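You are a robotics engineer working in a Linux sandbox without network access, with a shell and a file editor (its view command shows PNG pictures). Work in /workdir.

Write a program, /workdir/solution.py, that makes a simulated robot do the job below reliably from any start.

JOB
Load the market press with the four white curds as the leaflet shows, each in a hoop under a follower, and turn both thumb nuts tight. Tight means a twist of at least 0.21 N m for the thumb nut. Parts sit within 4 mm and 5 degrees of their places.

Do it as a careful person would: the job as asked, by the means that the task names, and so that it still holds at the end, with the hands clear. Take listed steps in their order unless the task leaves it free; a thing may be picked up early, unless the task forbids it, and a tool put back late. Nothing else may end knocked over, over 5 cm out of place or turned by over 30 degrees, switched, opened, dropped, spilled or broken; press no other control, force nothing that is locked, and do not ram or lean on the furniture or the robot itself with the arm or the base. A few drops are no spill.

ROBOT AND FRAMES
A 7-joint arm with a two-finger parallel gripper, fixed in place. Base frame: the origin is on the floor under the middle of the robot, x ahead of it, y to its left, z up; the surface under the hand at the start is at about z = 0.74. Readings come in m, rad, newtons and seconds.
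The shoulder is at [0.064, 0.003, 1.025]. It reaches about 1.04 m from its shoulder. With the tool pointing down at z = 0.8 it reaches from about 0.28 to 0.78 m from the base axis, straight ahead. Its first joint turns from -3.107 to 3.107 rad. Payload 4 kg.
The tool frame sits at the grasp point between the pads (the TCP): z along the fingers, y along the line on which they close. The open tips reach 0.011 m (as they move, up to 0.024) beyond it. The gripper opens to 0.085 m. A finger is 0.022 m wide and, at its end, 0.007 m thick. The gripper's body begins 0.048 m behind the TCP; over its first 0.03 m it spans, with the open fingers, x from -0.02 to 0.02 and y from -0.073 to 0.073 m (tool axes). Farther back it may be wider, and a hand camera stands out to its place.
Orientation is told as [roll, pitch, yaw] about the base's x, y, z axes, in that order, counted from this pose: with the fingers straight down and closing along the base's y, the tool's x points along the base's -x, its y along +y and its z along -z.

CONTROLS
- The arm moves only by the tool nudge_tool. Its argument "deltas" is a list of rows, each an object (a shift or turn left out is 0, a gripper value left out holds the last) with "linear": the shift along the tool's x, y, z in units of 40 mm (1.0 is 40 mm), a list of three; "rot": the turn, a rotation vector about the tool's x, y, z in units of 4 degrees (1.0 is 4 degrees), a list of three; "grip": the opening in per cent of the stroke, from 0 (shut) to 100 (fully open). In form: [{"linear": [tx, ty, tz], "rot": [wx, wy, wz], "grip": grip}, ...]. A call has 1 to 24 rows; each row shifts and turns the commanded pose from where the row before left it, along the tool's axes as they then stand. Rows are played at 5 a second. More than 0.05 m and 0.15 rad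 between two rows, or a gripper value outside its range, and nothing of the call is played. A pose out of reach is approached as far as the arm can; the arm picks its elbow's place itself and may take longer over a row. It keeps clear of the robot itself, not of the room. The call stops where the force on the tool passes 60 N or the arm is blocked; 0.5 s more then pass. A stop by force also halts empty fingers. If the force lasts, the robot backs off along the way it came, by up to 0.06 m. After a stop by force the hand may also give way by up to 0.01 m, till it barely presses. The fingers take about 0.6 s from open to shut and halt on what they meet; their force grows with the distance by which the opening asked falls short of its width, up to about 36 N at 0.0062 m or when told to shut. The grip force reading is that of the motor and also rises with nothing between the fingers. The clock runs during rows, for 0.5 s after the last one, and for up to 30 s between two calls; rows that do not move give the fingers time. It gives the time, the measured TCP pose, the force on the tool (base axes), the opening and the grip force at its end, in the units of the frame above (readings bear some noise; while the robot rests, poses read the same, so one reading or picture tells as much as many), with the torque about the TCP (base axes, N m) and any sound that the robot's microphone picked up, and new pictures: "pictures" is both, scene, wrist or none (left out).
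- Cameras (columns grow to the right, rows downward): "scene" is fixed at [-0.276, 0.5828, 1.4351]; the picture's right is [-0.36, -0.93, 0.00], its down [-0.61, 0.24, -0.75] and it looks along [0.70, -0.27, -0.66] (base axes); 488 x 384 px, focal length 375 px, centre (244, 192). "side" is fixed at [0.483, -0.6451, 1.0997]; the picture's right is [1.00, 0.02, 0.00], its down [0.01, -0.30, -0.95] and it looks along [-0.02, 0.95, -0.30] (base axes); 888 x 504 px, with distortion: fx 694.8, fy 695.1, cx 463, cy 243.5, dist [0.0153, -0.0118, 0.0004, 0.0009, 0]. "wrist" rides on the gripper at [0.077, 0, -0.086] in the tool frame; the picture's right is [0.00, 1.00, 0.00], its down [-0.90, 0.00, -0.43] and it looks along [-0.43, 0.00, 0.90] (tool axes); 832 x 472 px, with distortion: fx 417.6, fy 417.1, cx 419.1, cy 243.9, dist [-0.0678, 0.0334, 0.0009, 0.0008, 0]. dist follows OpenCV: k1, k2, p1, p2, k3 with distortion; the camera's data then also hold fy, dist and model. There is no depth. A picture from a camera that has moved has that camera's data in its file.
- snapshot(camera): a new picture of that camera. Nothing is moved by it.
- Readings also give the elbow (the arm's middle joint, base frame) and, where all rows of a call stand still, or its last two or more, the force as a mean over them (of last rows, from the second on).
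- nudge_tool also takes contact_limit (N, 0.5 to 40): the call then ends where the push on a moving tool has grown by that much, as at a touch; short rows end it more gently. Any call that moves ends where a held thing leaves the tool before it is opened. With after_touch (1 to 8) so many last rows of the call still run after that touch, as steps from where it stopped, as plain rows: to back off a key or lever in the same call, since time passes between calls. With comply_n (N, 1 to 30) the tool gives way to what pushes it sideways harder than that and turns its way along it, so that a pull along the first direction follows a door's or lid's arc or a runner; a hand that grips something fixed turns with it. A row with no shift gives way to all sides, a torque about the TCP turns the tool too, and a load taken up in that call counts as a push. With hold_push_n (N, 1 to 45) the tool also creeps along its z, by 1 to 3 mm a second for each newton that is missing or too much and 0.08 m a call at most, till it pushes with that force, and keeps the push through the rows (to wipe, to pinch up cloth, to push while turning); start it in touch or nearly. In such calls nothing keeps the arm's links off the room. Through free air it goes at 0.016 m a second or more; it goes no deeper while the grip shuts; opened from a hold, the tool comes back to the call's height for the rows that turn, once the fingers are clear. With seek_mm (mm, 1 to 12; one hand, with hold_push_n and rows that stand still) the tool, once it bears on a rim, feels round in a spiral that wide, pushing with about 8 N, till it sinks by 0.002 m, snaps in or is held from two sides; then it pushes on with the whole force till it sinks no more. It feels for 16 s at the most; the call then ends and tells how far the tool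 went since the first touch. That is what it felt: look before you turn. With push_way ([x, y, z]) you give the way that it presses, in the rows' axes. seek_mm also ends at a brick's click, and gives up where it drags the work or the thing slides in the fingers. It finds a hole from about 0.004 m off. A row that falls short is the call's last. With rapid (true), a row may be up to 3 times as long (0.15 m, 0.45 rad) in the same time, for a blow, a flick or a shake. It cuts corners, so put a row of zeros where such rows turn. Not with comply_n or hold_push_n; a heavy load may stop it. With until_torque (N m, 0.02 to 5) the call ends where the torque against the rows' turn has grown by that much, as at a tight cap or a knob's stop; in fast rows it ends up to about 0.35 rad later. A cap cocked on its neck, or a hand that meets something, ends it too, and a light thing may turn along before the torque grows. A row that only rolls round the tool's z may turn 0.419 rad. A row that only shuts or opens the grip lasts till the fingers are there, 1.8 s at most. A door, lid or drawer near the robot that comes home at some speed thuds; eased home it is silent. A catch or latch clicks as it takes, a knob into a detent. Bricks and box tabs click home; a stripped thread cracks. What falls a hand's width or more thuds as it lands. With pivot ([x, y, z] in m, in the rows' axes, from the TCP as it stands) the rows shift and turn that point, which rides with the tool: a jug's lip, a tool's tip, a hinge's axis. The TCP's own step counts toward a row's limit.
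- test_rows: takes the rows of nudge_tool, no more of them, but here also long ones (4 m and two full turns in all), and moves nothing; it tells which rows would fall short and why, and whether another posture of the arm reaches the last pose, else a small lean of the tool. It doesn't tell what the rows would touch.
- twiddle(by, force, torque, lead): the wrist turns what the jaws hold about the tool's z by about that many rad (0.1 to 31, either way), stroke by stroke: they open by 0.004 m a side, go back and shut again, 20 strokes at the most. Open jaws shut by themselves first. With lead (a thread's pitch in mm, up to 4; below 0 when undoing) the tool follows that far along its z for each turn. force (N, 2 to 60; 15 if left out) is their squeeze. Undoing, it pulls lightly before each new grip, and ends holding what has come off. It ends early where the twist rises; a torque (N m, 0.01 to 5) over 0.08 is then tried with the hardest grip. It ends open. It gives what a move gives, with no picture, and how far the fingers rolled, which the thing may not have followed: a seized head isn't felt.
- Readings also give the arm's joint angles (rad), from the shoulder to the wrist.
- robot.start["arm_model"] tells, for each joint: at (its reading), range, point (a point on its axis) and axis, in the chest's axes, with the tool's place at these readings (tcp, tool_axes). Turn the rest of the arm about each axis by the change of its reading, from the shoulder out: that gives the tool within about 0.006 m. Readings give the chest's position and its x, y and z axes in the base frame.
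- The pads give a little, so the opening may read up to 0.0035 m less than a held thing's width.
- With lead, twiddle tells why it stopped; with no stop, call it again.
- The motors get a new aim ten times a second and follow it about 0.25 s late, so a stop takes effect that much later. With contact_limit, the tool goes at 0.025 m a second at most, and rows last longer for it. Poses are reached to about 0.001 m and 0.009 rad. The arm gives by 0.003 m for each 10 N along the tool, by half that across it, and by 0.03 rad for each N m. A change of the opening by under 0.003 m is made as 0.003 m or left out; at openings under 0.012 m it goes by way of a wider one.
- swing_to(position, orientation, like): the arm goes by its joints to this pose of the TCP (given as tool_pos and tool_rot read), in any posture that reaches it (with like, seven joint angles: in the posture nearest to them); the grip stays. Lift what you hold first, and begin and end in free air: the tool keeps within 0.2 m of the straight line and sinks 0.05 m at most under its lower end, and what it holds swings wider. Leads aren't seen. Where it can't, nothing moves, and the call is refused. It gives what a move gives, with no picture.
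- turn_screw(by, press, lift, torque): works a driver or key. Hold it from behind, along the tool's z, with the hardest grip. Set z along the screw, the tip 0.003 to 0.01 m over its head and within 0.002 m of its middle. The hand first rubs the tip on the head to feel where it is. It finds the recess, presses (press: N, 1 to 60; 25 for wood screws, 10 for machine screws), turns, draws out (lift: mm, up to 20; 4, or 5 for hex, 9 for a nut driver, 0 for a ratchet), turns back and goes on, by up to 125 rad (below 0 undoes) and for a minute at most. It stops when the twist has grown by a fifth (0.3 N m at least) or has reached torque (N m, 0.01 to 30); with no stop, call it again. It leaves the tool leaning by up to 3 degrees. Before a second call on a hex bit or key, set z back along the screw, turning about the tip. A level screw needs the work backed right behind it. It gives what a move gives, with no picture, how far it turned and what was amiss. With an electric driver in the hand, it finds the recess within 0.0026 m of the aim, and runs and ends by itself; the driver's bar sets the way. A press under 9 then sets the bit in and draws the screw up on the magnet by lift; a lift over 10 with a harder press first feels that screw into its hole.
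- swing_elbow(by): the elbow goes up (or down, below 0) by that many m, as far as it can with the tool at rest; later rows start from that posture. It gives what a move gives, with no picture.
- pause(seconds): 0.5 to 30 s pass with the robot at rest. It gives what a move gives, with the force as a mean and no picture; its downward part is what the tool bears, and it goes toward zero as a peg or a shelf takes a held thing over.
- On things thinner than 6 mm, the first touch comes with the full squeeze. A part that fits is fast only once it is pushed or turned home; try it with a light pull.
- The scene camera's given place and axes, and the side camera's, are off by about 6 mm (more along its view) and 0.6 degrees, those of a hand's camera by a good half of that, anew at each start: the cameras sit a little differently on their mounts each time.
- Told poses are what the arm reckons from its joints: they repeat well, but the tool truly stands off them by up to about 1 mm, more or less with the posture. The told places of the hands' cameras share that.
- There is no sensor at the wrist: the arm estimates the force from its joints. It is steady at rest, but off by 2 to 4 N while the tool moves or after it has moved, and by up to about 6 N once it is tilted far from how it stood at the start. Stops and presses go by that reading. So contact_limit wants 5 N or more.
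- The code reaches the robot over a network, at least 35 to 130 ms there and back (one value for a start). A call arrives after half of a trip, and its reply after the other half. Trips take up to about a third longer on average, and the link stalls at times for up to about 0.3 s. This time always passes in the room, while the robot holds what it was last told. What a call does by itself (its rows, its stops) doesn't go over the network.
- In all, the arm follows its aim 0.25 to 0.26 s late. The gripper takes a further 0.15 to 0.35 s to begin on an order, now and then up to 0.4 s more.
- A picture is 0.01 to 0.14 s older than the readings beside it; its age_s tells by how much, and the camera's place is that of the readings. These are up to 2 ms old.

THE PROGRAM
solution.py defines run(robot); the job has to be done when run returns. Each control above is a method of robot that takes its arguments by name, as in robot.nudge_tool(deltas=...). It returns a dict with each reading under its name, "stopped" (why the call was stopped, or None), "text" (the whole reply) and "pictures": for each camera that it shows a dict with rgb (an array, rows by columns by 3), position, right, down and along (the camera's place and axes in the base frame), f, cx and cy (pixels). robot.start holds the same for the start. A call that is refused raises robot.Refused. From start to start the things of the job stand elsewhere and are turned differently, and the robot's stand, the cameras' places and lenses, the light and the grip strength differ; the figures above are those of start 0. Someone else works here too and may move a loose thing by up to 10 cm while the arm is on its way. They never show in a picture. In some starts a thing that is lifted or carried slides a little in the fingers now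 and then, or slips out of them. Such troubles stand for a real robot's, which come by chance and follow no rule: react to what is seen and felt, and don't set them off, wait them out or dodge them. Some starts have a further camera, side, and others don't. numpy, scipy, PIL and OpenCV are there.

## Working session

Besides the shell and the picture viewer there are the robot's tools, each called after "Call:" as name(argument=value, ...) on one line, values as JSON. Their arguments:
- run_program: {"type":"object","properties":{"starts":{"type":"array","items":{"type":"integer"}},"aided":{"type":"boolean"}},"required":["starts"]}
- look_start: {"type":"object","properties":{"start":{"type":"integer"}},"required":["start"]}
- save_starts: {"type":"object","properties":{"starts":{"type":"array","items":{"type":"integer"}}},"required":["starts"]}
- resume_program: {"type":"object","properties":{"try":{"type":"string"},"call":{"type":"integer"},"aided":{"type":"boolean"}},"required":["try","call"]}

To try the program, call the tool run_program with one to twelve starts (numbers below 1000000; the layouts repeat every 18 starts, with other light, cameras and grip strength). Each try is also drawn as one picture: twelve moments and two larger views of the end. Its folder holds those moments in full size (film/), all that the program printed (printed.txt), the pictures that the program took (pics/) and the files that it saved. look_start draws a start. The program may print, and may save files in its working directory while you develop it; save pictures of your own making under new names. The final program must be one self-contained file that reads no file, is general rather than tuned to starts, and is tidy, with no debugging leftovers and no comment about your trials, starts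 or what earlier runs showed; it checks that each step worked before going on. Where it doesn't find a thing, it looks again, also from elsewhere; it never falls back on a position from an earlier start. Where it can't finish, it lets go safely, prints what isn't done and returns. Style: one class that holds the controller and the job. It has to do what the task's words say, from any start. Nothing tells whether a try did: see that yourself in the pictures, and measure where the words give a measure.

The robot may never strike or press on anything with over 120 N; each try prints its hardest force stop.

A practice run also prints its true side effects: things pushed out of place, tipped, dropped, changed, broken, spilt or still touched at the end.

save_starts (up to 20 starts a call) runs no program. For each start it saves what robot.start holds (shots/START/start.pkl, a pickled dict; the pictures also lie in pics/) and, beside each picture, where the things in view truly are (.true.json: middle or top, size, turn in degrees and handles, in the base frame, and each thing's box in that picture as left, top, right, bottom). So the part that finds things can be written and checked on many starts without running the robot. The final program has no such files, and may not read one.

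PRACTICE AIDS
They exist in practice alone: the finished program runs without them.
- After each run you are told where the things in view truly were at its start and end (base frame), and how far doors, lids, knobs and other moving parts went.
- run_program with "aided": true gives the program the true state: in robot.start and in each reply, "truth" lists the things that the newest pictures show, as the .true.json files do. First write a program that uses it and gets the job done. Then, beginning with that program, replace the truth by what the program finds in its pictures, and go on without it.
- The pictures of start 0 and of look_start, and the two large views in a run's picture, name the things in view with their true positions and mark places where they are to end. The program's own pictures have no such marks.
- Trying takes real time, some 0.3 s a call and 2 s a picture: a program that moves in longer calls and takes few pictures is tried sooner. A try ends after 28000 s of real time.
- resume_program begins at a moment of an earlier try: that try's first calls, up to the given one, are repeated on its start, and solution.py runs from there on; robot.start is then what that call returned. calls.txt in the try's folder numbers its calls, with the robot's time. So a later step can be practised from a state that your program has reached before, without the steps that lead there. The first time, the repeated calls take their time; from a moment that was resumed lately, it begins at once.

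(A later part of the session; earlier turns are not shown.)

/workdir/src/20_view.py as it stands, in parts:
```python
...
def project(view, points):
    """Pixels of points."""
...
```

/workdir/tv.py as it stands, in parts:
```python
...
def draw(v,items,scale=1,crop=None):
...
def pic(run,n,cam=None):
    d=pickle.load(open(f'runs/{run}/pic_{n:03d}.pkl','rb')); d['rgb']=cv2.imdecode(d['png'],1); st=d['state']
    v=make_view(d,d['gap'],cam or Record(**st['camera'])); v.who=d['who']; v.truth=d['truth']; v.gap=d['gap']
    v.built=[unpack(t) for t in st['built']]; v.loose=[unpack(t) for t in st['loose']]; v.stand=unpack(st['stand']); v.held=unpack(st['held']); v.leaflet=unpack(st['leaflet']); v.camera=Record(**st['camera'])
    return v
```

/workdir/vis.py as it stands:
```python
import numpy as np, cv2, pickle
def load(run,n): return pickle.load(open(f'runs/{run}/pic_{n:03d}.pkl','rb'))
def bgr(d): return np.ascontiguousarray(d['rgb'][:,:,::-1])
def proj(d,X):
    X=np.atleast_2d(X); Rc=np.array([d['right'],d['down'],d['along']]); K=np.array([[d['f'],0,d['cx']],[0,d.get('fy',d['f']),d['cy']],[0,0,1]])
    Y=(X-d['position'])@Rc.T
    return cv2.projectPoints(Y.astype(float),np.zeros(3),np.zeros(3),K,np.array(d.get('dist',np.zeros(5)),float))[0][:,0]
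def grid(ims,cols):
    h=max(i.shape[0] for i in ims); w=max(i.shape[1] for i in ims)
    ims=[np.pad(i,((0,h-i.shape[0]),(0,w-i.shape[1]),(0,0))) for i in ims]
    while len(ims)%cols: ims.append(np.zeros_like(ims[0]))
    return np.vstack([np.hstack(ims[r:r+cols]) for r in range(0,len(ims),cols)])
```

```bash
cd /workdir && cat src/20_view.py | sed -n 1,175p
```

```text
# ---------------------------------------------------------------- the hand

def fingertip(gap):
    """How far the fingertips reach beyond the tool point at this opening."""
    return np.sqrt(0.05715 ** 2 - (gap / 2 - 0.0053) ** 2) - 0.0324


def hand_boxes(gap):
    """The hand as boxes (lowest corner, highest corner) in the tool frame; the first six are the fingers."""
    tip, half = fingertip(gap), gap / 2
    finger = [(0.011, half + 0.008, tip - 0.012, tip), (0.011, half + 0.015, tip - 0.04, tip - 0.007),
              (0.018, half + 0.028, tip - 0.065, tip - 0.033)]
    boxes = [[(-x, half, back), (x, y, front)] for x, y, back, front in finger]
    boxes += [[(-x, -y, back), (x, -half, front)] for x, y, back, front in finger]
    boxes += [[(-0.020, -0.073, -0.090), (0.020, 0.073, -0.048)],
              [(-0.040, -0.022, -0.300), (0.040, 0.022, -0.085)],
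              [(-0.031, -0.038, -0.300), (0.031, 0.038, -0.085)],
              [(0.030, -0.014, -0.125), (0.100, 0.014, -0.078)],
              [(0.030, -0.048, -0.165), (0.083, 0.048, -0.130)],
              [(-0.054, -0.015, -0.122), (-0.030, 0.015, -0.072)]]
    return np.array(boxes)


def corners(box):
    return np.array(list(itertools.product(*np.transpose(box))))


# ---------------------------------------------------------------- pictures

def make_view(picture, gap, camera):
    """A hand-camera picture with its lens, its pose, the tool's pose, and the pixels that the fingers leave free."""
    axes = np.array([picture["right"], picture["down"], picture["along"]]).T
    told = np.array(picture["position"], float), Rotation.from_matrix(axes).as_matrix()
    mount = CAMERA_PLACE, spin([0, -CAMERA_PITCH, 0]) @ spin(np.pi / 2 * UP)
    view = Record(told=told, pose=compose(told, camera.correction), tool=compose(told, invert(mount)),
                  rgb=np.asarray(picture["rgb"], np.uint8), maps={}, table=camera.table,
                  focal=np.array([picture["f"], picture.get("fy", picture["f"])]),
                  centre=np.array([picture["cx"], picture["cy"]]),
                  dist=np.array(picture.get("dist", np.zeros(5)), float))
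    view.smooth = cv2.GaussianBlur(view.rgb.astype(np.float32), (0, 0), 0.8)
    hidden = np.zeros(view.rgb.shape[:2], np.uint8)
    for box in hand_boxes(gap)[:6]:
        cv2.fillConvexPoly(hidden, outline(view, carry(view.tool, corners(box))), 1)
    hidden = cv2.dilate(hidden, np.ones((camera.margin, camera.margin), np.uint8))
    hidden[:2] = hidden[-2:] = hidden[:, :2] = hidden[:, -2:] = 1
    view.free, view.cover = (1 - hidden).astype(np.float32), np.zeros(hidden.shape, np.float32)
    return view


def covered(view, things):
    """The view with, for each pixel, the height of the highest of these things that shows there."""
    cover = np.zeros_like(view.cover)
    pieces = [carry(thing.pose, piece) for thing in things for piece in thing.shape.pieces]
    for piece in sorted(pieces, key=lambda piece: piece[:, 2].max()):
        if ((piece - view.pose[0]) @ view.pose[1][:, 2]).min() > 0.02:
            cv2.fillConvexPoly(cover, outline(view, piece), float(piece[:, 2].max()))
    return Record(**{**vars(view), "cover": cv2.dilate(cover, np.ones((5, 5), np.uint8))})


def outline(view, points):
    return cv2.convexHull(project(view, points).astype(np.int32))


def project(view, points):
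    """Pixels of points."""
    local = (points - view.pose[0]) @ view.pose[1]
    depth = np.maximum(local[..., 2], 0.005)
    x, y = local[..., 0] / depth, local[..., 1] / depth
    square = x * x + y * y
    k1, k2, p1, p2, k3 = view.dist
    gain = 1 + square * (k1 + square * (k2 + square * k3))
    bent = np.stack([x * gain + 2 * p1 * x * y + p2 * (square + 2 * x * x),
                     y * gain + 2 * p2 * x * y + p1 * (square + 2 * y * y)], axis=-1)
    return np.clip(bent * view.focal + view.centre, -9000, 9000)


def sight_lines(view, pixels):
    """Directions of pixels in the camera's axes, at depth 1."""
    matrix = np.array([[view.focal[0], 0, view.centre[0]], [0, view.focal[1], view.centre[1]], [0, 0, 1]])
    flat = cv2.undistortPoints(np.asarray(pixels, float).reshape(-1, 1, 2), matrix, view.dist)[:, 0]
    return np.c_[flat, np.ones(len(flat))]


def sample(image, pixels):
    """The image at a rows x columns x 2 array of pixels; 0 outside it."""
    return cv2.remap(image, pixels.astype(np.float32), None, cv2.INTER_LINEAR)


def table_colour(views):
    """The median colour of the wooden table top, by which light and colour cast are judged."""
    pixels = np.concatenate([view.smooth[::4, ::4].reshape(-1, 3) for view in views]) + 1
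    warm, yellow = np.log(pixels[:, 0] / pixels[:, 1]), np.log(pixels[:, 1] / pixels[:, 2])
    wood = pixels[(warm > 0.1) & (warm < 0.45) & (yellow > warm + 0.02) & (yellow < 0.6) & (pixels[:, 1] > 60)]
    return np.median(wood, axis=0)


def likeness(view, colour, pixels):
    """How much the pixels look like this colour, from 0 to 1."""
    if not view.maps:
        def above(values, edge, soft=0.04):
            return np.clip(0.5 + (values - edge) / (2 * soft), 0, 1)

        level = np.log((cv2.GaussianBlur(view.smooth, (0, 0), 0.8) + 4) / (view.table + 4).astype(np.float32))
        light = level[..., 1]
        warm, yellow = level[..., 0] - light + 0.26, light - level[..., 2] + 0.36
        clipped = above(view.smooth[..., 0], 248, 5)
        glare = above(view.smooth[..., 1], 244, 5)
        grey = above(-warm, -0.13) * above(warm, -0.12) * above(light, -0.95, 0.15) * above(yellow, -0.15)
        maps = {
            "wood": above(yellow, 0.3) * above(warm, 0.08) * above(-warm, -0.45) * above(light, -0.45, 0.1),
            "board": above(-yellow, -0.27) * above(warm, 0.1),
            "white": grey * above(0.25 * warm - yellow, 0.08 * clipped - 0.24),
            "red": above(warm - 0.6 * yellow, 0.215, 0.035) * above(warm - yellow, 0.12) * above(-light, -0.1, 0.1),
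            "green": above(-warm, 0.13) * above(yellow, 0.02),
            "brass": np.maximum(above(yellow - warm, 0.3, 0.08) * above(yellow, 0.45, 0.08) * above(warm, -0.08), glare)}
        view.maps.update({name: (255 * share).astype(np.uint8) for name, share in maps.items()})
    return sample(view.maps[colour], pixels) / np.float32(255)


def shared_features(views):
    """Features that show in two views: the views' numbers and the two lines of sight."""
    sift, found = cv2.SIFT_create(2000, contrastThreshold=0.012), []
    for view in views:
        keys, looks = sift.detectAndCompute(cv2.cvtColor(view.rgb, cv2.COLOR_RGB2GRAY),
                                            cv2.erode(view.free.astype(np.uint8), np.ones((11, 11), np.uint8)))
        found.append((unit(sight_lines(view, np.array([key.pt for key in keys]) - 0.25)), looks))
    pairs = [(i, j, found[i][0][best.queryIdx], found[j][0][best.trainIdx])
             for i, j in itertools.combinations(range(len(views)), 2)
             for best, second in cv2.BFMatcher().knnMatch(found[i][1], found[j][1], k=2)
             if best.distance < 0.8 * second.distance]
    return map(np.array, zip(*pairs))


def camera_correction(views):
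    """How the camera truly sits against its told pose.

    The lines of sight to a shared feature have to meet, and those to the wood grain have to meet
    on the table. Each view may also be off a little by itself.
    """
    first, second, lines_a, lines_b = shared_features(views)
    places, axes = (np.array([view.told[k] for view in views]) for k in (0, 1))

    def meeting(change):
        own = change[6:].reshape(-1, 6)
        origin = places + axes @ change[:3] + own[:, :3]
        turned = Rotation.from_rotvec(own[:, 3:]).as_matrix() @ axes @ spin(change[3:6])
        a, b = np.einsum("nij,nj->ni", turned[first], lines_a), np.einsum("nij,nj->ni", turned[second], lines_b)
        base, normal = origin[second] - origin[first], np.cross(a, b)
        across_a, across_b, sine = np.cross(base, a), np.cross(base, b), np.linalg.norm(normal, axis=1) + 1e-9
        miss = (normal * base).sum(axis=1) / np.hypot(*np.linalg.norm([across_a, across_b], axis=2))
        drop = (across_b * normal).sum(axis=1) / sine ** 2 * a[:, 2]
        return miss * views[0].focal[0], origin[first, 2] + drop, sine * views[0].focal[0] / (np.abs(drop) + 0.01) / 1.4

    def misses(change):
        miss, height, gain = meeting(change)
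        return np.r_[miss[kept], ((height - TABLE) * gain)[on_table], 0.6 * change / spread]

    change = np.zeros(6 + 6 * len(views))
    for pixels, search, freedom in ((5.0, None, 0.1), (1.5, None, 0.1), (0.8, 0.016, 0.3), (0.6, 0.003, 1), (0.3, 0.0, 1)):
        spread = freedom * np.r_[[0.01] * 3, [0.05] * 3, ([0.0004] * 3 + [0.001] * 3) * len(views)]
        miss, height, _ = meeting(change)
        kept = (np.abs(miss) < 4 * pixels) & (np.abs(height - TABLE - 0.1) < 0.2)
        on_table = np.zeros(len(kept), bool)
        if search is not None:
            levels = TABLE + np.linspace(-search, search, 33)[:, None]
            crowd, below = ((np.abs(height[kept] - levels + step) < 0.003).sum(axis=1) for step in (0, BOARD - TABLE))
            on_table = kept & (np.abs(height - levels[np.argmax(crowd - 2 * below)]) < 0.003)
        change = least_squares(misses, change, loss="soft_l1" if search else "cauchy", f_scale=pixels,
                               x_scale=spread, max_nfev=10).x
    return change[:3], spin(change[3:6])
```

```bash
cd /workdir && cat src/40_fit.py
```

```text
# ---------------------------------------------------------------- finding things

def contour(view, shape, pose):
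    """Points on the thing's outline and inner edges, their pixels, and the edges' normals in the picture."""
    points, normals = [], []
    for piece in shape.pieces:
        local = (carry(pose, piece) - view.pose[0]) @ view.pose[1]
        flat = local[:, :2] / np.maximum(local[:, 2:], 0.01)
        order = cv2.convexHull(flat.astype(np.float32), returnPoints=False)[:, 0]
        order = np.r_[order, order[0]]
        sides = np.diff(flat[order], axis=0)
        run = np.r_[0, np.cumsum(np.linalg.norm(sides, axis=1))]
        spots = np.linspace(0, run[-1], (60 if shape.is_round else 110) + 1)[:-1]
        side = np.searchsorted(run, spots, side="right") - 1
        share = ((spots - run[side]) / (run[side + 1] - run[side]))[:, None]
        points.append(carry(pose, piece[order[side]] * (1 - share) + piece[order[side + 1]] * share))
        normals.append(unit(sides[side][:, ::-1] * (1, -1)))
    outline_count = sum(map(len, points))
    inner, darker, face = carry(pose, shape.marks[:, 0]), *(shape.marks[:, k] @ pose[1].T for k in (1, 2))
    eye = unit(view.pose[0] - inner)
    seen = ((eye * face).sum(axis=1) > 0.08) & (eye @ pose[1][:, 2] * np.sign(shape.marks[:, 0, 2]) > 0.1)
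    inner, darker = inner[seen], darker[seen]
    here = project(view, inner)
    along = project(view, inner + 1e-4 * np.cross(darker, pose[1][:, 2])) - here
    across = unit(along[:, ::-1] * (1, -1))
    down = project(view, inner + 1e-4 * (darker - pose[1][:, 2] * (shape.marks[seen, 2, 2:] ** 2 < 0.5)
                                         * np.sign(shape.marks[seen, 0, 2:]))) - here
    points.append(inner)
    normals.append(across * np.sign((across * down).sum(axis=1))[:, None])
    points, normals = np.concatenate(points), np.concatenate(normals)
    marked = np.arange(len(points)) >= outline_count
    in_shade = (points[:, 2] < pose[0][2] + 0.008) & (shape is CURD)
    return Record(points=points, pixels=project(view, points), normals=normals, marked=marked,
                  coloured=~marked & ~in_shade)


def edge_profiles(view, shape, lines, reach):
    """Across each contour point: how strong an edge is at each pixel offset, by contrast and by colour."""
    offsets = np.arange(-reach - 2, reach + 3)
    pixels = lines.pixels[:, None] + lines.normals[:, None] * offsets[:, None]
    image = np.sqrt(sample(view.smooth, pixels) + 10)
    drop = (image[:, 1:-3] - image[:, 3:-1]) / np.sqrt(view.table[1] / 160)
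    shaded = lines.marked[:, None] & (shape.name != "curd") & (shape is not NUT_RIM)
    contrast = np.where(shaded, np.maximum(drop.mean(axis=2), 0), np.sqrt((drop ** 2).mean(axis=2)))
    tint = likeness(view, shape.colour, pixels) if shape.colour else np.zeros(pixels.shape[:2])
    step = np.maximum(tint[:, :-4] - tint[:, 4:], 0) * lines.coloured[:, None]
    free = (sample(view.free, pixels) > 0.99) & (sample(view.cover, pixels) < lines.points[:, 2:] + 0.003)
    free = free[:, :-4] & free[:, 4:]
    return contrast * free, step * free, free[:, reach]


def edge_offsets(view, shape, lines, reach):
    """For each contour point, how far off the best edge lies (pixels) and how much it counts."""
    contrast, step, free = edge_profiles(view, shape, lines, reach)
    offsets = np.arange(-reach, reach + 1)
    strength = contrast / (contrast + 1.0)
    if reach > 3 and shape.colour:
        strength = np.where(lines.coloured[:, None], 0.3 * strength + step, 0.7 * strength)
    best = np.argmax(strength * np.exp(-0.5 * (offsets / (1.0 * reach)) ** 2), axis=1)
    rows = np.arange(len(best))
    for _ in range(2):
        best = np.clip(best, 1, 2 * reach - 1)
        best = best + np.argmax([strength[rows, best + k] for k in (-1, 0, 1)], axis=0) - 1
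    inside = (best > 0) & (best < 2 * reach)
    best = np.clip(best, 1, 2 * reach - 1)
    before, peak, after = ((contrast if reach <= 3 else strength)[rows, best + k] for k in (-1, 0, 1))
    fraction = np.clip(0.5 * (after - before) / np.maximum(2 * peak - before - after, 1e-6), -0.5, 0.5)
    return offsets[best] + fraction, strength[rows, best] ** 2 * inside * free


def fit(views, shape, start, slack, reaches, axes=np.eye(3)):
    """The pose near start whose contour lies on the pictures' edges.

    slack tells how far the pose may be off: three shifts along the axes and three turns about them.
    Each round looks as many pixels to both sides as its entry in reaches.
    """
    pose, scaled = start, np.kron(np.eye(2), axes) / slack
    stiffness = scaled @ scaled.T
    for reach in reaches:
        slopes, misses, weights = [], [], []
        for view in views:
            lines = contour(view, shape, pose)
            miss, weight = edge_offsets(view, shape, lines, reach)
            moved = project(view, lines.points[:, None] + 1e-4 * np.eye(3)) - lines.pixels[:, None]
            slope = np.einsum("nij,nj->ni", moved, lines.normals) / 1e-4
            slopes.append(np.c_[slope, np.cross(lines.points - pose[0], slope)])
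            misses.append(miss)
            weights.append(weight)
        slope, miss, weight = map(np.concatenate, (slopes, misses, weights))
        back = np.r_[start[0] - pose[0], spin_of(start[1] @ pose[1].T)]
        change, width = np.zeros(6), max(0.6, 0.3 * reach - 0.3)
        for scale in (2.5, 1.5, 1.0, 1.0):
            trust = weight / (1 + ((miss - slope @ change) / (scale * width)) ** 2) ** 2 / (2 * width) ** 2
            change = np.linalg.solve((slope.T * trust) @ slope + stiffness, (slope.T * trust) @ miss + stiffness @ back)
        pose = pose[0] + change[:3], spin(change[3:]) @ pose[1]
    return pose


def support(views, shape, pose):
    """The share of the thing's visible contour that the pictures bear out, from 0 to 1."""
    good, count = 0.0, 0
    for view in views:
        lines = contour(view, shape, pose)
        contrast, step, free = edge_profiles(view, shape, lines, 3)
        near = contrast[:, 2:5].max(axis=1)
        sharp = np.clip(near / 0.7, 0, 1) * (near >= 0.9 * contrast.max(axis=1))
        if shape.colour:
            sharp = np.where(lines.coloured, 0.5 * sharp + 0.5 * np.clip(1.6 * step[:, 2:5].max(axis=1), 0, 1), sharp)
        good, count = good + sharp[free].sum(), count + free.sum()
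    return good / max(count, 40)


def track(view, shape, grip, jolted=True):
    """The pose in the hand of a part that was last seen at grip, and its support.

    One view tells little of a small part's distance. So such a part is taken to have stayed or to have
    slid straight up or down, unless it may have been jolted and another pose is clearly better.
    """
    last, across = compose(view.tool, grip), view.tool[1][:, 1]
    ahead = unit(np.cross(across, UP))
    axes, wide = np.c_[ahead, across, np.cross(ahead, across)], (30, 20, 12, 8, 5, 3, 3)
    tries = [(0.0, 0.0, 0.0, (5, 3, 3))]
    tries += [(0.04, down, 0.0, (8, 5, 3, 3)) for down in (0.003, 0.006, 0.009, 0.012, -0.003, -0.006)]
    tries += [(0.15, down, pitch, wide) for down in (0.0, 0.006) for pitch in (-0.25, 0, 0.25) if jolted]
    best = None
    for handicap, down, pitch, reaches in tries:
        if best and best.merit > 0.9 - handicap:
            break
        sure = shape.is_round and handicap < 0.1
        slack = (0.00005 if sure else 0.01, 0.001, 0.01, 0.02, 0.02 if sure else 0.3, 0.02)
        pose = fit([view], shape, (last[0] - down * UP, spin(pitch * across) @ last[1]), slack, reaches, axes)
        score = support([view], shape, pose)
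        merit = score - handicap * (1 if shape.is_round else 0.3)
        if best is None or merit > best.merit:
            best = Record(merit=merit, score=score, grip=compose(invert(view.tool), pose))
    return best.grip, best.score


def fit_stand(views, guess):
    """The stand's pose near the guess, and its support. Fits begin farther and farther off until one is good."""
    level, best = (np.r_[guess[0][:2], TABLE], spin(yaw_of(guess[1]) * UP)), None
    for turn, across, along in itertools.product((0, -0.06, 0.06), (0, -0.007, 0.007),
                                                 (0, -0.006, 0.006, -0.012, 0.012, -0.018, 0.018)):
        start = compose(level, (np.array([along, across, 0]), spin(turn * UP)))
        pose = fit(views, STAND, start, (0.01, 0.01, 0.0005, 0.0005, 0.0005, 0.1), (10, 8, 5, 3, 3))
        score = support(views, STAND, pose)
        if best is None or score > best[1]:
            best = pose, score
        if score > 0.7:
            break
    return best


def head_angle(view, pose):
    """The yaw of a corner of the twelve-sided head of a thumb nut near this pose."""
    pose = fit([view], NUT, pose, (0.003, 0.003, 0.0003, 0.003, 0.003, 0.01), (12, 8, 5, 3, 3))
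    lines = contour(view, NUT_RIM, pose)
    miss, weight = edge_offsets(view, NUT_RIM, lines, 3)
    yaw = np.arctan2(*(lines.points - pose[0]).T[1::-1])
    waves = np.stack([np.ones_like(yaw), np.cos(yaw), np.sin(yaw), np.cos(12 * yaw), np.sin(12 * yaw)], axis=1)
    share = np.linalg.lstsq(waves * weight[:, None], miss * weight, rcond=None)[0]
    return np.arctan2(share[4], share[3]) / 12


def visible_share(view, shape, pose):
    pixels = project(view, carry(pose, shape.skin[::3]))
    return sample(view.free, pixels[None]).mean()


def footprint(shape, angle, cell):
    """A filter that answers to the thing as it shows from above, turned by this angle."""
    size = int((shape.half[0] + 0.03) / cell)
    u, v = np.meshgrid(*[np.arange(-size, size + 1) * cell] * 2)
    x, y = u * np.cos(angle) + v * np.sin(angle), v * np.cos(angle) - u * np.sin(angle)
    radius = np.hypot(x, y) / shape.half[0]
    beyond = np.maximum(np.abs(x) - shape.half[0], np.abs(y) - shape.half[1])
    if shape.is_round:
        inner = np.abs(radius - 0.92) < 0.09 if shape is HOOP else np.abs(radius - 0.6) < 0.25
        outer = np.abs(radius - 1.4) < 0.15
    elif shape is LEAFLET:
        inner = (np.abs(x) < 0.205) & (np.abs(y - 0.012) < 0.008)
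        outer = (np.abs(x) < 0.205) & (np.abs(y + 0.012) < 0.008) | (np.abs(np.abs(x) - 0.228) < 0.012) & (np.abs(y) < 0.012)
    else:
        inner, outer = np.abs(beyond + 0.009) < 0.006, np.abs(beyond - 0.011) < 0.006
    return (inner / inner.sum() - outer / outer.sum()).astype(np.float32)


def level_grid(middle, radius, cell, height):
    steps = np.arange(-radius, radius, cell)
    return np.stack([*np.meshgrid(middle[0] + steps, middle[1] + steps), np.full((len(steps),) * 2, height)], axis=-1)


def colour_plan(views, colour, grid):
    """How much each point of a level grid shows this colour; steep looks count most."""
    total, weight = np.zeros(grid.shape[:2], np.float32), np.zeros(grid.shape[:2], np.float32)
    for view in views:
        pixels = project(view, grid)
        steep = sample(view.free, pixels) * unit(view.pose[0] - grid)[..., 2].astype(np.float32) ** 8
        total += steep * likeness(view, colour, pixels)
        weight += steep
    return total / (weight + 0.003)


def colour_hints(views, shape, colour, height, middle, radius, count):
    """The likeliest places and yaws of a thing whose colour shows at this height."""
    cell = 0.002 if shape.is_round else 0.003 if shape is BAR else 0.005
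    grid = level_grid(middle, radius + shape.half[0] + 0.02, cell, height)
    plan = colour_plan(views, colour, grid)
    angles = [0.0] if shape.is_round else np.arange(0, 2 * np.pi if shape is LEAFLET else np.pi, np.pi / 36)
    answers = np.array([cv2.filter2D(plan, -1, footprint(shape, angle, cell)) for angle in angles])
    best, found = answers.max(axis=0), []
    best[np.linalg.norm(grid[..., :2] - middle[:2], axis=-1) > radius] = 0
    while len(found) < count and best.max() > 0.35:
        row, column = np.unravel_index(np.argmax(best), best.shape)
        found.append((grid[row, column], angles[np.argmax(answers[:, row, column])]))
        cv2.circle(best, (int(column), int(row)), int(max(0.025, shape.half[1]) / cell), 0, -1)
    return found


def white_thing(views, shape):
    """The stand or the leaflet, found roughly by its white lower edge."""
    hints = colour_hints(views, shape, "white", TABLE + 0.007, np.array([0.45, 0.1]), 0.6, 1)
    if not hints:
        raise RuntimeError(f"the {shape.name} was not found")
    place, yaw = hints[0]
    return Record(shape=shape, pose=(np.r_[place[:2], TABLE], spin(yaw * UP)))


def plank_hints(views, middle, radius):
    """Places and yaws of pairs of dark holes in light wood that are as far apart as the rods."""
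    grid = level_grid(middle, radius + ROD + 0.02, 0.002, BOARD + 0.012)
    collar, found = cv2.circle(np.zeros((11, 11), np.uint8), (5, 5), 5, 1), []
    for view in views:
        light = np.log(sample(view.smooth[..., 0], project(view, grid)) + 4)
        around = cv2.erode(light, collar)
        depth = (around - light) * (around > np.log(0.6 * view.table[0]))
        holes = grid[(depth > 0.4) & (depth == cv2.dilate(depth, np.ones((9, 9), np.uint8)))]
        for a, b in itertools.combinations(holes, 2):
            place, misfit = (a + b) / 2, abs(np.linalg.norm(a - b) - 2 * ROD)
            between = sample(view.smooth[..., 0], project(view, np.linspace(a, b, 21)[None, 2:-2]))
            if misfit < 0.02 and np.linalg.norm((place - middle)[:2]) < radius and between.min() > 0.45 * view.table[0]:
                found.append((misfit, place, np.arctan2(b[1] - a[1], b[0] - a[0])))
    return [hint[1:] for hint in sorted(found, key=lambda hint: hint[0])[:12]]


def resting_poses(shape, place, yaw):
    """Ways in which a thing may rest near this place: upright, leaning on an edge, or on its side."""
    def rest(floor, lean, turn=np.eye(3)):
        rot = spin(lean) @ spin(yaw * UP) @ turn
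        return np.r_[place[:2], floor - carry((0, rot), shape.skin)[:, 2].min()], rot

    poses = [rest(BOARD, 0 * UP), rest(TABLE, 0 * UP)]
    if not shape.is_round:
        across = spin(yaw * UP)[:, 1]
        poses += [rest(TABLE, side * 0.3 * np.cross(across, UP)) for side in (-1, 1)]
        poses += [rest(TABLE, side * 0.1 * across) for side in (-1, 1)]
        return poses + [rest(BOARD - 0.005, 0 * UP, spin([np.pi / 2, 0, 0]))] * (shape is BAR)
    poses += [rest(TABLE, 0.4 * axis) for axis in ring(1, 0, 6)]
    poses += [rest(TABLE, 0.85 * axis) for axis in ring(1, 0, 8)] * (shape is NUT)
    return poses + [rest(BOARD - 0.005, np.pi / 2 * axis) for axis in ring(1, 0, 12)[:6]]


def best_views(views, shape, pose, count=3):
    """The views that show the thing whole, from near and from above."""
    def worth(view):
        way = view.pose[0] - pose[0]
        return visible_share(view, shape, pose) ** 2 * way[2] ** 2 / np.linalg.norm(way) ** 3

    return [view for view in sorted(views, key=worth, reverse=True)[:count] if visible_share(view, shape, pose) > 0.4]


def refine(views, shape, pose, reaches=(5, 3, 3), flat=False):
    """The thing fitted near this pose. One that stands flat has less freedom, and so needs less support."""
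    slack = (0.01, 0.01, 0.0004, 0.003, 0.003, 0.2) if flat else (0.01, 0.01, 0.005, 0.3, 0.3, 0.2)
    pose = fit(views, shape, pose, slack, reaches)
    lowest = carry(pose, shape.skin)[:, 2].min()
    afloat = max(abs(lowest - (TABLE + BOARD) / 2) - 0.008, 0)
    score = support(views, shape, pose) + 0.04 * flat - min(10 * afloat, 0.1)
    return Record(shape=shape, pose=pose, score=score, tried=[])


def identify(views, shape, place, yaw, guess=None):
    """The thing near this place, in the pose that the views bear out best."""
    starts, wide = resting_poses(shape, place, yaw), (10, 7, 5, 3)
    views = best_views(views, shape, starts[0])
    if not views:
        return Record(shape=shape, pose=starts[0], score=0.0, tried=[])
    flat = [refine(views, shape, start, (14,) + wide + (3,), flat=True) for start in starts[:2]]
    tries = [refine(views, shape, guess or starts[0], wide)]
    if max(thing.score for thing in flat + tries) < 0.9:
        tries += [refine(views, shape, start, wide) for start in starts[1:]]
    tries = [refine(views, shape, thing.pose) for thing in sorted(tries, key=lambda thing: -thing.score)[:3]]
    return max(flat + tries, key=lambda thing: thing.score)


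def overlap(a, b):
    """Whether two findings claim the same room."""
    inside = np.abs(carry(compose(invert(a.pose), b.pose), 0.6 * b.shape.skin)) < 0.8 * a.shape.half
    return np.linalg.norm(a.pose[0] - b.pose[0]) < 0.022 or inside.all(axis=1).mean() > 0.15


def scan(views, middle, radius):
    """All loose parts within radius of middle."""
    found = []
    for shape, height, count in ((PLANK, None, 2), (BAR, 0.768, 1), (HOOP, 0.8, 4), (CURD, 0.782, 4),
                                 (FOLLOWER, 0.776, 4), (NUT, 0.763, 2)):
        if shape is PLANK:
            hints = plank_hints(views, middle, radius)
        else:
            hints = colour_hints(views, shape, shape.colour, height, middle, radius, count + 3)
        for place, yaw in hints:
            if not any(np.linalg.norm((thing.pose[0] - place)[:2]) < 0.018 and thing.score > 0.8 for thing in found):
                found.append(identify(views, shape, place, yaw))
    things = []
    for thing in sorted(found, key=lambda thing: -thing.score):
        if thing.score > 0.55 and not any(overlap(other, thing) for other in things):
            things.append(thing)
    return things
```

```bash
cd /workdir && for s in 59 62; do echo "== $s"; awk '/==== step 7/{f=1} /==== step 8/{f=0} /==== step 14/{f=1} f' runs/026_start$s/log.txt | grep -E "stand|lowered|miss|placed|====|MISHAP|nut \[|halt|centre|turned" | cut -c1-130 | sed 's/  */ /g' | head -84; done
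```

```text
== 59
[355 476s] ==== step 7 real 825
[383 519s] stand [ 0.1 -0.2 -0.2] [-0. 0. 0.] 0.89
[387 523s] stand [ 0. -0. 0.] [ 0. -0. 0.] 0.89
[390 525s] stand [-0. 0. -0.] [-0. -0. -0.] 0.89
[393 532s] lowered True [-2.1 -1.7 -0. ] [-0.1 -0.2 0.1] [-0.2, -0.7, -1.6]
[395 534s] miss [-1.308 -0.722 0.018]
[403 542s] placed [-0.2 0.3 -0.3] [-0.1 0.3 0. ] 0.97
[749 970s] ==== step 14 real 1658
[755 977s] seen bar [ 54 457 760] t0 1.02; thumb nut [ 0 572 760] t0 0.96; thumb nut [ 46 545 760] t0 0.91
[775 1005s] stand [-0.6 0.6 0. ] [-0. 0. -0.3] 0.88
[779 1010s] stand [ 0.5 -0.4 0. ] [-0. 0. 0.4] 0.89
[782 1012s] stand [-0.2 0.1 -0. ] [ 0. 0. -0.1] 0.89
[784 1015s] lowered True [-0.3 -0.4 -0. ] [-0.1 0.3 0.3] [1.1, -0.3, -0.8]
[786 1016s] miss [1.159 0.747 0.825]
[794 1024s] placed [-0.2 -0.7 -0.3] [-0.3 -0.3 0.3] 0.99
[794 1024s] ==== step 15 real 1756
[800 1032s] seen thumb nut [ 46 545 760] t0 0.94; thumb nut [ 0 572 760] t0 0.89
[820 1058s] stand [-0.1 0.3 0.2] [ 0. -0. 1.1] 0.84
[824 1062s] stand [ 0. -0. 0.] [ 0. 0. -0.1] 0.85
[827 1064s] stand [ 0.3 -0.3 0. ] [ 0. 0. -0.2] 0.86
[829 1066s] lowered True [-0.7 -0.3 -0.2] [-0.3 -0.5 0. ] [1.5, -0.6, -0.3]
[831 1067s] miss [ 0.28 -0.029 0.234]
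[838 1074s] placed [-0.3 -0.7 -1.7] [1.2 1. 0. ] 0.96
[838 1074s] ==== step 16 real 1861
[844 1081s] seen thumb nut [ 46 545 760] t0 0.81
[856 1098s] halt stopped in row 6: the held thing left the tool; the commanded pose is now the measured one [-1.5 -0.4 -6.5] [ 0.1
[856 1098s] MISHAP the thumb nut slipped in the fingers
[858 1099s] MISHAP the thumb nut slipped out of the fingers
[866 1109s] placed [-1.3 0.4 0. ] [-0.5 0.7 0. ] 0.09
[878 1126s] seen thumb nut [ 45 545 760] t0 1.02; thumb nut [164 644 760] t53 0.59; curd [215 171 769] t0 0.57
[886 1150s] seen thumb nut [ 45 544 760] t0 0.89
[906 1176s] stand [-0.5 0.3 -0.2] [-0. 0. -1.1] 0.79
[910 1180s] stand [-0.1 0.1 -0. ] [-0. 0. -0.] 0.79
[913 1182s] stand [-0.1 0. -0. ] [-0. 0. -0.] 0.78
[915 1184s] lowered True [-0.4 -0.6 -0.8] [-0. 0.2 0.1] [0.1, -1.6, -1.1]
[917 1185s] miss [-0.009 0.011 -0.541]
[924 1192s] placed [-0.3 -0.8 -1.4] [-0.2 0.4 0.1] 0.95
[924 1192s] ==== step 17 real 2042
[932 1202s] nut [431.044 477.508 962.566] [0.7 1. 0.4] [ 0. 0. -0.] 0.83 [0.782, 0.78, -0.304, 0.935, 0.215, 1.447, 1.883]
[932 1202s] centre [-0.2 -1.6 -0.5] [ 0.3 -0.1 -0.1]
[935 1204s] centre [ 0. 0.7 -0.5] [-0.3 -0.2 -0.1]
[960 1264s] nut [430.965 477.771 959.705] [-0.1 0.3 -2.9] [ 0. 0. -0.] 0.75 [0.752, 0.792, -0.38, 0.93, 0.269, 1.454, 1.855]
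[960 1264s] centre [-0. -0.9 1.9] [ 0.3 -0. 0. ]
[963 1266s] centre [-0.5 0.5 -0.2] [-0.2 -0. 0. ]
[987 1321s] nut [430.993 477.589 956.096] [ 0. -0.2 -3.6] [ 0. 0. -0.] 0.79 [0.759, 0.796, -0.365, 0.925, 0.258, 1.456, 1.859]
[987 1321s] centre [ 0.2 -0.3 3.4] [ 0.1 0.1 -0.1]
[1003 1348s] nut [301.014 331.036 961.995] [ 3. -1. -0.2] [ 0. 0. -0.] 0.86 [0.674, 0.332, -0.363, 1.707, 0.126, 1.129, 1.874]
[1003 1348s] centre [-2.5 1.8 -0.7] [-0.1 0.3 0.3]
[1006 1350s] centre [-0.5 -0.7 -0.1] [-0.1 -0.2 0.3]
[1031 1408s] nut [300.874 331.15 958.866] [-0.1 0.1 -3.1] [ 0. 0. -0.] 0.83 [0.607, 0.337, -0.442, 1.714, 0.157, 1.121, 1.843]
[1031 1408s] centre [ 0.3 -0.1 2.3] [ 0.4 -0.1 -0.2]
[1052 1461s] nut [300.936 331.1 955.617] [ 0.1 -0. -3.2] [-0. 0. 0.] 0.83 [0.611, 0.339, -0.44, 1.716, 0.161, 1.115, 1.847]
[1052 1461s] centre [0.3 0.4 3.8] [ 0.3 -0.2 0.2]
[1064 1478s] nut [301.054 331.172 955.192] [ 0.1 0.1 -0.4] [0. 0. 0.] 0.83 [0.604, 0.346, -0.456, 1.726, 0.175, 1.105, 1.826]
[1064 1478s] centre [-0.3 -0.7 -0.7] [-0. -0.3 -0.1]
[1067 1480s] centre [-0.5 0.5 0.4] [-0. 0.2 -0.1]
[1073 1486s] turned 14.5 0.03 0.0297 31.3
[1076 1489s] turned 15.6 0.08 0.0297 30.7
[1079 1491s] turned 14.6 -0.1 0.0297 31.1
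[1082 1494s] turned 15.0 0.14 0.0297 30.8
[1085 1496s] turned 14.6 0.1 0.0297 30.8
[1095 1512s] nut [431.023 477.732 955.819] [ 0. 0.1 -0.3] [0. 0. 0.] 0.77 [0.726, 0.813, -0.464, 0.927, 0.339, 1.464, 1.82]
[1095 1512s] centre [-0.1 0. 0.8] [-0.2 -0.2 0.3]
[1101 1518s] turned 22.0 -0.05 0.0275 19.6
[1104 1520s] turned 14.7 -0.03 0.0275 18.7
[1107 1523s] turned 13.1 0.19 0.0279 19.0
[1110 1526s] turned 2.2 0.09 0.0275 18.8
[1113 1529s] turned 22.8 0.04 0.0299 31.8
[1123 1545s] nut [301.075 331.411 954.583] [ 0. 0.2 -0.6] [0. 0. 0.] 0.84 [0.641, 0.34, -0.405, 1.724, 0.152, 1.107, 1.854]
[1123 1545s] centre [-0.5 -0.4 0.5] [-0. -0.2 0.2]
[1129 1551s] turned 14.9 0.31 0.0297 31.4
[1132 1554s] turned 24.0 -0.06 0.0288 29.3
[1135 1556s] turned 3.5 0.08 0.0293 29.8
[1138 1559s] turned 1.3 0.05 0.0297 30.5
[1148 1574s] nut [431.978 478.308 954.994] [ 1. 0.6 -0.8] [ 0. 0. -0.] 0.84 [0.738, 0.806, -0.428, 0.932, 0.309, 1.454, 1.838]
[1148 1574s] centre [-1.2 -0.9 0.8] [-0. -0.1 0.4]
[1151 1576s] centre [-0.2 0.2 -0.1] [-0. -0.1 -0.1]
[1157 1581s] turned 1.6 0.0 0.0299 31.4
[1160 1585s] turned 29.7 0.15 0.0299 31.2
[1170 1600s] nut [303.077 332.744 954.659] [2. 1.3 0.1] [ 0. 0. -0.] 0.82 [0.62, 0.346, -0.429, 1.723, 0.157, 1.105, 1.847]
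[1170 1600s] centre [-2.4 -1.4 -0.5] [0.1 0.1 0.1]
[1173 1602s] centre [ 0.3 0.1 -0.2] [0.1 0.1 0.2]
[1179 1608s] turned 9.7 0.03 0.0299 31.9
[1182 1610s] turned 7.4 0.04 0.0299 31.6
== 62
[364 496s] ==== step 7 real 833
[376 513s] seen hoop [151 602 777] t0 0.96; bar [107 402 760] t0 0.96; thumb nut [106 550 760] t0 0.95; thumb nut [116 491 760] t0
[388 539s] seen hoop [152 602 777] t0 0.94; thumb nut [105 550 760] t0 0.90; plank [812 38 757] t0 0.88; hoop [266 648 777] t0 0.
[414 584s] stand [ 0.2 0.1 -0. ] [ 0. -0. -0.] 0.87
[418 589s] stand [-0.1 0.1 -0. ] [ 0. 0. -0.1] 0.86
[421 591s] stand [-0.1 0.1 -0. ] [-0. 0. -0.1] 0.87
[424 599s] lowered True [-0.4 -0.1 0.3] [-0. -0. 0.3] [0.3, 0.9, -0.2]
[426 600s] miss [-0.532 -0.017 0.572]
[433 607s] placed [-0.5 0.3 0. ] [0.2 0. 0.3] 0.94
[734 971s] ==== step 14 real 1636
[746 987s] seen bar [106 401 760] t0 1.02; thumb nut [105 550 760] t0 0.92; thumb nut [116 490 760] t0 0.91
[766 1016s] stand [-0.4 0.1 0.1] [-0. 0. -0.2] 0.88
[770 1021s] stand [ 0.8 -0.9 -0. ] [-0. -0. 0.7] 0.89
[773 1023s] stand [-0. 0. -0.] [-0. -0. -0.] 0.9
[775 1026s] lowered True [ 0.8 -0.2 -0.1] [-0. 0.2 0.3] [-0.6, 1.4, 1.2]
[777 1028s] miss [ 0.153 0.185 -1.065]
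[784 1035s] placed [-0.2 0.1 -0.1] [-0.4 -0.2 -0.2] 0.97
[784 1035s] ==== step 15 real 1753
[790 1052s] seen thumb nut [105 550 760] t0 0.91; thumb nut [116 490 760] t0 0.90
[810 1078s] stand [ 0.3 -0.3 -0.1] [ 0. -0. -0.4] 0.87
[814 1082s] stand [-0.2 0.2 0. ] [0. 0. 0.2] 0.88
[817 1084s] stand [-0.2 0.2 -0. ] [0. 0. 0.2] 0.89
[819 1086s] lowered True [ 0.1 -0.9 -1. ] [-0.5 0. 0. ] [-1.3, 1.4, 0.8]
[821 1087s] miss [-0.795 -0.777 -1.439]
[828 1094s] placed [-0.7 -0.5 -0.9] [0.2 0.9 0.1] 0.93
[828 1094s] ==== step 16 real 1865
[834 1112s] seen thumb nut [105 549 760] t0 0.91
[854 1138s] stand [ 0.4 -0.4 -0. ] [-0. -0. 0.3] 0.87
[858 1142s] stand [-0.1 0.1 -0. ] [-0. 0. -0.1] 0.87
[861 1145s] stand [-0.2 0.1 -0. ] [-0. 0. -0.1] 0.87
[863 1147s] lowered True [ 0.5 -0.7 -0.4] [0.1 0. 0.4] [-3.6, -1.9, 0.1]
[865 1148s] miss [-0.129 -0.457 -0.877]
[872 1155s] placed [-0.3 -0.5 -1.6] [-0.4 -0.5 -0.1] 0.91
[872 1155s] ==== step 17 real 1967
[880 1165s] nut [525.326 374.902 962.345] [ 0.3 0.4 -0.2] [0. 0. 0.] 0.88 [0.56, 0.768, -0.283, 0.949, 0.204, 1.45, 1.885]
[880 1165s] centre [-0.9 -0.5 1.1] [-0.3 -0.3 -0.2]
[883 1167s] centre [-0.1 -0.3 0.1] [0.1 0.2 0.3]
[898 1210s] halt stopped in row 3: the held thing left the tool; the commanded pose is now the measured one [ 1.5 -0.3 -3.5] [ -0
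[898 1210s] MISHAP the arm did not get through (stopped in row 3: the held thing left the tool; the commanded pose is now the meas
[909 1225s] nut [525.417 374.926 960.148] [ 0.1 0. -2.2] [-0. 0. -0.] 0.85 [0.51, 0.784, -0.407, 0.951, 0.288, 1.454, 1.834]
[909 1225s] centre [-1.1 -0.2 2.6] [-0.1 -0.2 -0.3]
[912 1227s] centre [-0.1 0.1 -0.9] [-0.1 0.3 0.2]
[933 1280s] nut [525.296 375.02 956.969] [-0.1 0.1 -3.2] [ 0. 0. -0.] 0.82 [0.517, 0.784, -0.38, 0.946, 0.264, 1.452, 1.857]
[933 1280s] centre [0.3 0.1 4.7] [0.2 0.1 0.1]
[949 1313s] nut [382.411 241.068 962.754] [0.8 0.6 0.2] [ 0. -0. 0.] 0.91 [0.421, 0.305, -0.286, 1.731, 0.096, 1.121, 1.906]
[949 1313s] centre [-1.7 -0.9 -0.4] [-0. -0.1 -0.1]
[952 1315s] centre [-0.2 0.6 0. ] [-0. -0. -0.1]
[974 1374s] nut [382.265 241.074 959.439] [-0.1 0. -3.3] [-0. 0. -0.] 0.86 [0.358, 0.316, -0.372, 1.724, 0.127, 1.126, 1.874]
[974 1374s] centre [-1. -0.4 3.3] [ 0. -0. -0.1]
[977 1376s] centre [ 0.5 -0.1 0.2] [-0. -0. 0.4]
[998 1429s] nut [382.082 240.991 956.494] [-0.2 -0.1 -2.9] [ 0. -0. 0.] 0.86 [0.36, 0.321, -0.368, 1.728, 0.127, 1.119, 1.876]
[998 1429s] centre [-0.3 -0.8 3. ] [-0.1 0.1 -0.1]
[1001 1431s] centre [-0.1 0.4 -0. ] [-0.1 0.1 -0.1]
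[1017 1460s] nut [382.152 241.157 955.679] [ 0.1 0.2 -0.8] [0. 0. 0.] 0.89 [0.374, 0.319, -0.347, 1.74, 0.117, 1.103, 1.885]
[1017 1460s] centre [-0.6 -0.4 1.1] [ 0.2 -0.1 -0.1]
[1023 1466s] turned 15.5 -0.02 0.0275 21.7
[1026 1469s] turned 15.4 -0.03 0.0275 21.4
[1029 1471s] turned 14.5 -0.08 0.0275 21.3
[1032 1474s] turned 13.1 0.14 0.0281 22.2
[1035 1477s] turned 21.4 0.0 0.0299 30.8
[1045 1494s] nut [525.334 374.98 955.399] [ 0. -0. -1.6] [0. 0. 0.] 0.89 [0.508, 0.782, -0.403, 0.969, 0.288, 1.435, 1.838]
[1045 1494s] centre [-0.6 -0.2 2.3] [ 0.1 -0.4 -0.1]
[1051 1500s] turned 0.6 0.02 0.0275 18.6
[1054 1502s] turned 15.3 -0.05 0.0275 18.5
[1057 1505s] turned 15.6 0.02 0.0275 18.3
[1060 1508s] turned 28.4 0.02 0.0275 18.6
[1063 1510s] turned 18.0 -0.04 0.0296 25.4
[1073 1527s] nut [382.067 241.085 954.842] [-0.1 -0.1 -0.8] [ 0. 0. -0.] 0.91 [0.403, 0.321, -0.318, 1.735, 0.117, 1.107, 1.88]
[1073 1527s] centre [-0.7 0.8 0.7] [-0.3 -0.1 -0.2]
[1076 1529s] centre [ 0.6 -0.3 -0.1] [0.3 0.4 0.3]
[1082 1535s] turned 14.8 -0.11 0.0299 25.4
[1085 1538s] turned 14.6 -0.06 0.0299 25.9
[1088 1541s] turned 0.2 0.09 0.0299 30.8
[1091 1543s] turned 3.7 0.06 0.0299 29.4
[1101 1559s] nut [525.341 375.075 955.084] [ 0. 0.1 -0.3] [ 0. 0. -0.] 0.87 [0.525, 0.787, -0.36, 0.958, 0.255, 1.44, 1.857]
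[1101 1559s] centre [ 0. -0.2 -0.1] [-0.1 0.1 -0.1]
[1107 1566s] turned 25.9 0.17 0.0281 22.2
[1110 1568s] turned 0.8 0.19 0.0281 21.5
[1120 1582s] nut [382.141 240.98 954.621] [ 0.1 -0.1 -0.2] [ 0. 0. -0.] 0.93 [0.4, 0.319, -0.314, 1.738, 0.11, 1.101, 1.894]
[1120 1582s] centre [-0.1 -0.4 1. ] [ 0. -0. -0.1]
[1126 1589s] turned 0.4 0.06 0.0299 26.0
[1129 1592s] turned 6.3 0.21 0.0296 24.4
[1132 1595s] turned 0.0 0.24 0.0296 24.7
[1135 1598s] turned 0.3 0.1 0.0296 24.3
```

```bash
cd /workdir && cat tv.py | head -50; grep -E "==== |pic " runs/026_start59/log.txt | awk '/====/{printf "\nstep %s: ", $5; next}{printf "%s ", $NF}'
```

```text
import glob,pickle,os,sys,time
exec(''.join(open(f).read() for f in sorted(glob.glob('src/[0-5]*.py'))))
from vis import grid
np.set_printoptions(suppress=True,linewidth=200,precision=2)
c_,s_=np.cos(0.44509),np.sin(0.44509)
MOUNT=(np.array([0.0768,0,-0.0862]),np.array([[0,-c_,-s_],[1,0,0],[0,-s_,c_]]))
def views_of(run,cal=8):
    V=[]
    for f in sorted(glob.glob(f'runs/{run}/pic_*.pkl')):
        V.append(pickle.load(open(f,'rb')))
    cam=Record(mount=MOUNT,correction=(np.zeros(3),np.eye(3)),table=None,margin=41); D=V; V=[make_view(d,d['gap'],cam) for d in D[:cal]]
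    cf=f'runs/{run}/cal.pkl'
    if not os.path.exists(cf): pickle.dump(camera_correction(V[:cal]),open(cf,'wb'))
    fix=pickle.load(open(cf,'rb')); tab=table_colour(V[:cal])
    cam=Record(mount=MOUNT,correction=fix,table=tab,margin=7); V=[make_view(d,d['gap'],cam) for d in D]
    for v,d in zip(V,D): v.tag=d['tag']
    return V
def mapimg(v):
    im=v.rgb[:,:,::-1]*0.25
    for k,c in dict(white=(255,255,255),red=(0,0,255),green=(0,255,0),brass=(0,255,255),board=(120,60,0)).items(): im=im+likeness(v,k,np.dstack(np.meshgrid(np.arange(832),np.arange(472))))[...,None]*np.array(c)*0.75
    im[v.free==0]=(90,0,90)
    return np.clip(im,0,255).astype(np.uint8)

def draw(v,items,scale=1,crop=None):
    im=cv2.resize(v.rgb[:,:,::-1],None,fx=scale,fy=scale,interpolation=cv2.INTER_CUBIC)
    for shape,pose in items:
        c=contour(v,shape,pose)
        for u,k in zip(c.pixels,c.marked):
            cv2.circle(im,tuple(np.round(((u+0.5)*scale-0.5)*16).astype(int).tolist()),12,(255,0,255) if k else (0,255,0),-1,cv2.LINE_AA,4)
    if crop is not None:
        u=(project(v,items[0][1][0])*scale).astype(int); im=np.pad(im,((crop,crop),(crop,crop),(0,0))); u=np.clip(u,0,[832*scale,472*scale]).astype(int); im=im[u[1]:u[1]+2*crop,u[0]:u[0]+2*crop]
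    return np.ascontiguousarray(im)

SHAPES = {s.name: s for s in (PLANK, BAR, HOOP, CURD, FOLLOWER, NUT, STAND, LEAFLET)}
def unpack(d): return None if d is None else Record(**{**d, 'shape': SHAPES[d['shape']]})
def pic(run,n,cam=None):
    d=pickle.load(open(f'runs/{run}/pic_{n:03d}.pkl','rb')); d['rgb']=cv2.imdecode(d['png'],1); st=d['state']
    v=make_view(d,d['gap'],cam or Record(**st['camera'])); v.who=d['who']; v.truth=d['truth']; v.gap=d['gap']
    v.built=[unpack(t) for t in st['built']]; v.loose=[unpack(t) for t in st['loose']]; v.stand=unpack(st['stand']); v.held=unpack(st['held']); v.leaflet=unpack(st['leaflet']); v.camera=Record(**st['camera'])
    return v
0 1 2 3 4 5 6 7 
step 0: 8 9 10 11 12 13 14 15 16 17 18 19 20 
step 1: 21 22 23 24 25 26 27 28 29 30 31 32 33 
step 2: 34 35 36 37 38 39 40 41 42 43 44 45 46 
step 3: 47 48 49 50 51 52 53 54 55 56 57 58 59 
step 4: 60 61 62 63 64 65 66 67 68 69 70 71 72 
step 5: 73 74 75 76 77 78 79 80 81 82 83 84 85 
step 6: 86 87 88 89 90 91 92 93 94 95 96 97 98 
step 7: 99 100 101 102 103 104 105 106 107 108 109 110 111 
step 8: 112 113 114 115 116 117 118 119 120 121 122 123 124 
step 9: 125 126 127 128 129 130 131 132 133 134 135 136 137 138 139 140 141 142 143 144 145 
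step 10: 146 147 148 149 150 151 152 153 154 155 156 157 158 
step 11: 159 160 161 162 163 164 165 166 167 168 169 170 171 
step 12: 172 173 174 175 176 177 178 179 180 181 182 183 184 
step 13: 185 186 187 188 189 190 191 192 193 194 195 196 197 198 199 200 201 202 203 204 205 206 207 208 209 
step 14: 210 211 212 213 214 215 216 217 218 219 220 221 222 
step 15: 223 224 225 226 227 228 229 230 231 232 233 234 235 
step 16: 236 237 238 239 240 241 242 243 244 245 246 247 248 249 250 251 252 253 254 255 256 257 258 259 260 
step 17: 261 262 263 264 265 266 267 268 269 270 271 272 273 274 275 276 277 278 279 280 281 282 283 284 285 286 287 288 289 290 291 292 293 294 295 296 297 298 299 300 301 302 303 304 305 306 307 308 309 310 311 312 313 314 315 316 317 318 319 320 321 322 323 324 
step 17: 325 326 327 328 
```

```bash
cd /workdir && cat > zc.py <<'E'
"""zc.py RUN z halfwidth_m n... : crops about the stand's middle at height z, with overlays of built parts k"""
from tv import *
run=sys.argv[1]; z=float(sys.argv[2]); hw=float(sys.argv[3]); ims=[]; size=480; ks=[]; cols=4
for a in sys.argv[4:]:
    if a[0]=='k': ks=[int(x) for x in a[1:].split(',')]; continue
    if a[0]=='c': cols=int(a[1:]); continue
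    v=pic(run,int(a)); p=np.r_[v.stand.pose[0][:2],z]; x,y=project(v,p); w=hw*v.focal[0]/((p-v.pose[0])@v.pose[1][:,2])
    k=size/2/w; im=draw(v,[(v.built[i].shape,v.built[i].pose) for i in ks if i<len(v.built)],k); x,y,w=int(np.clip(x,0,832)*k),int(np.clip(y,0,472)*k),size//2
    im=np.pad(im,((w,w),(w,w),(0,0)))[y:y+2*w,x:x+2*w].copy(); cv2.putText(im,a,(5,20),0,0.7,(0,255,255),2); ims.append(im)
cv2.imwrite('v/a.png',grid(ims,cols))
E
python3 zc.py 026_start59 0.81 0.11 k1,2 118 119 191 193 195 242 244 246 255 256 326 327
```

```text
(no output)
```

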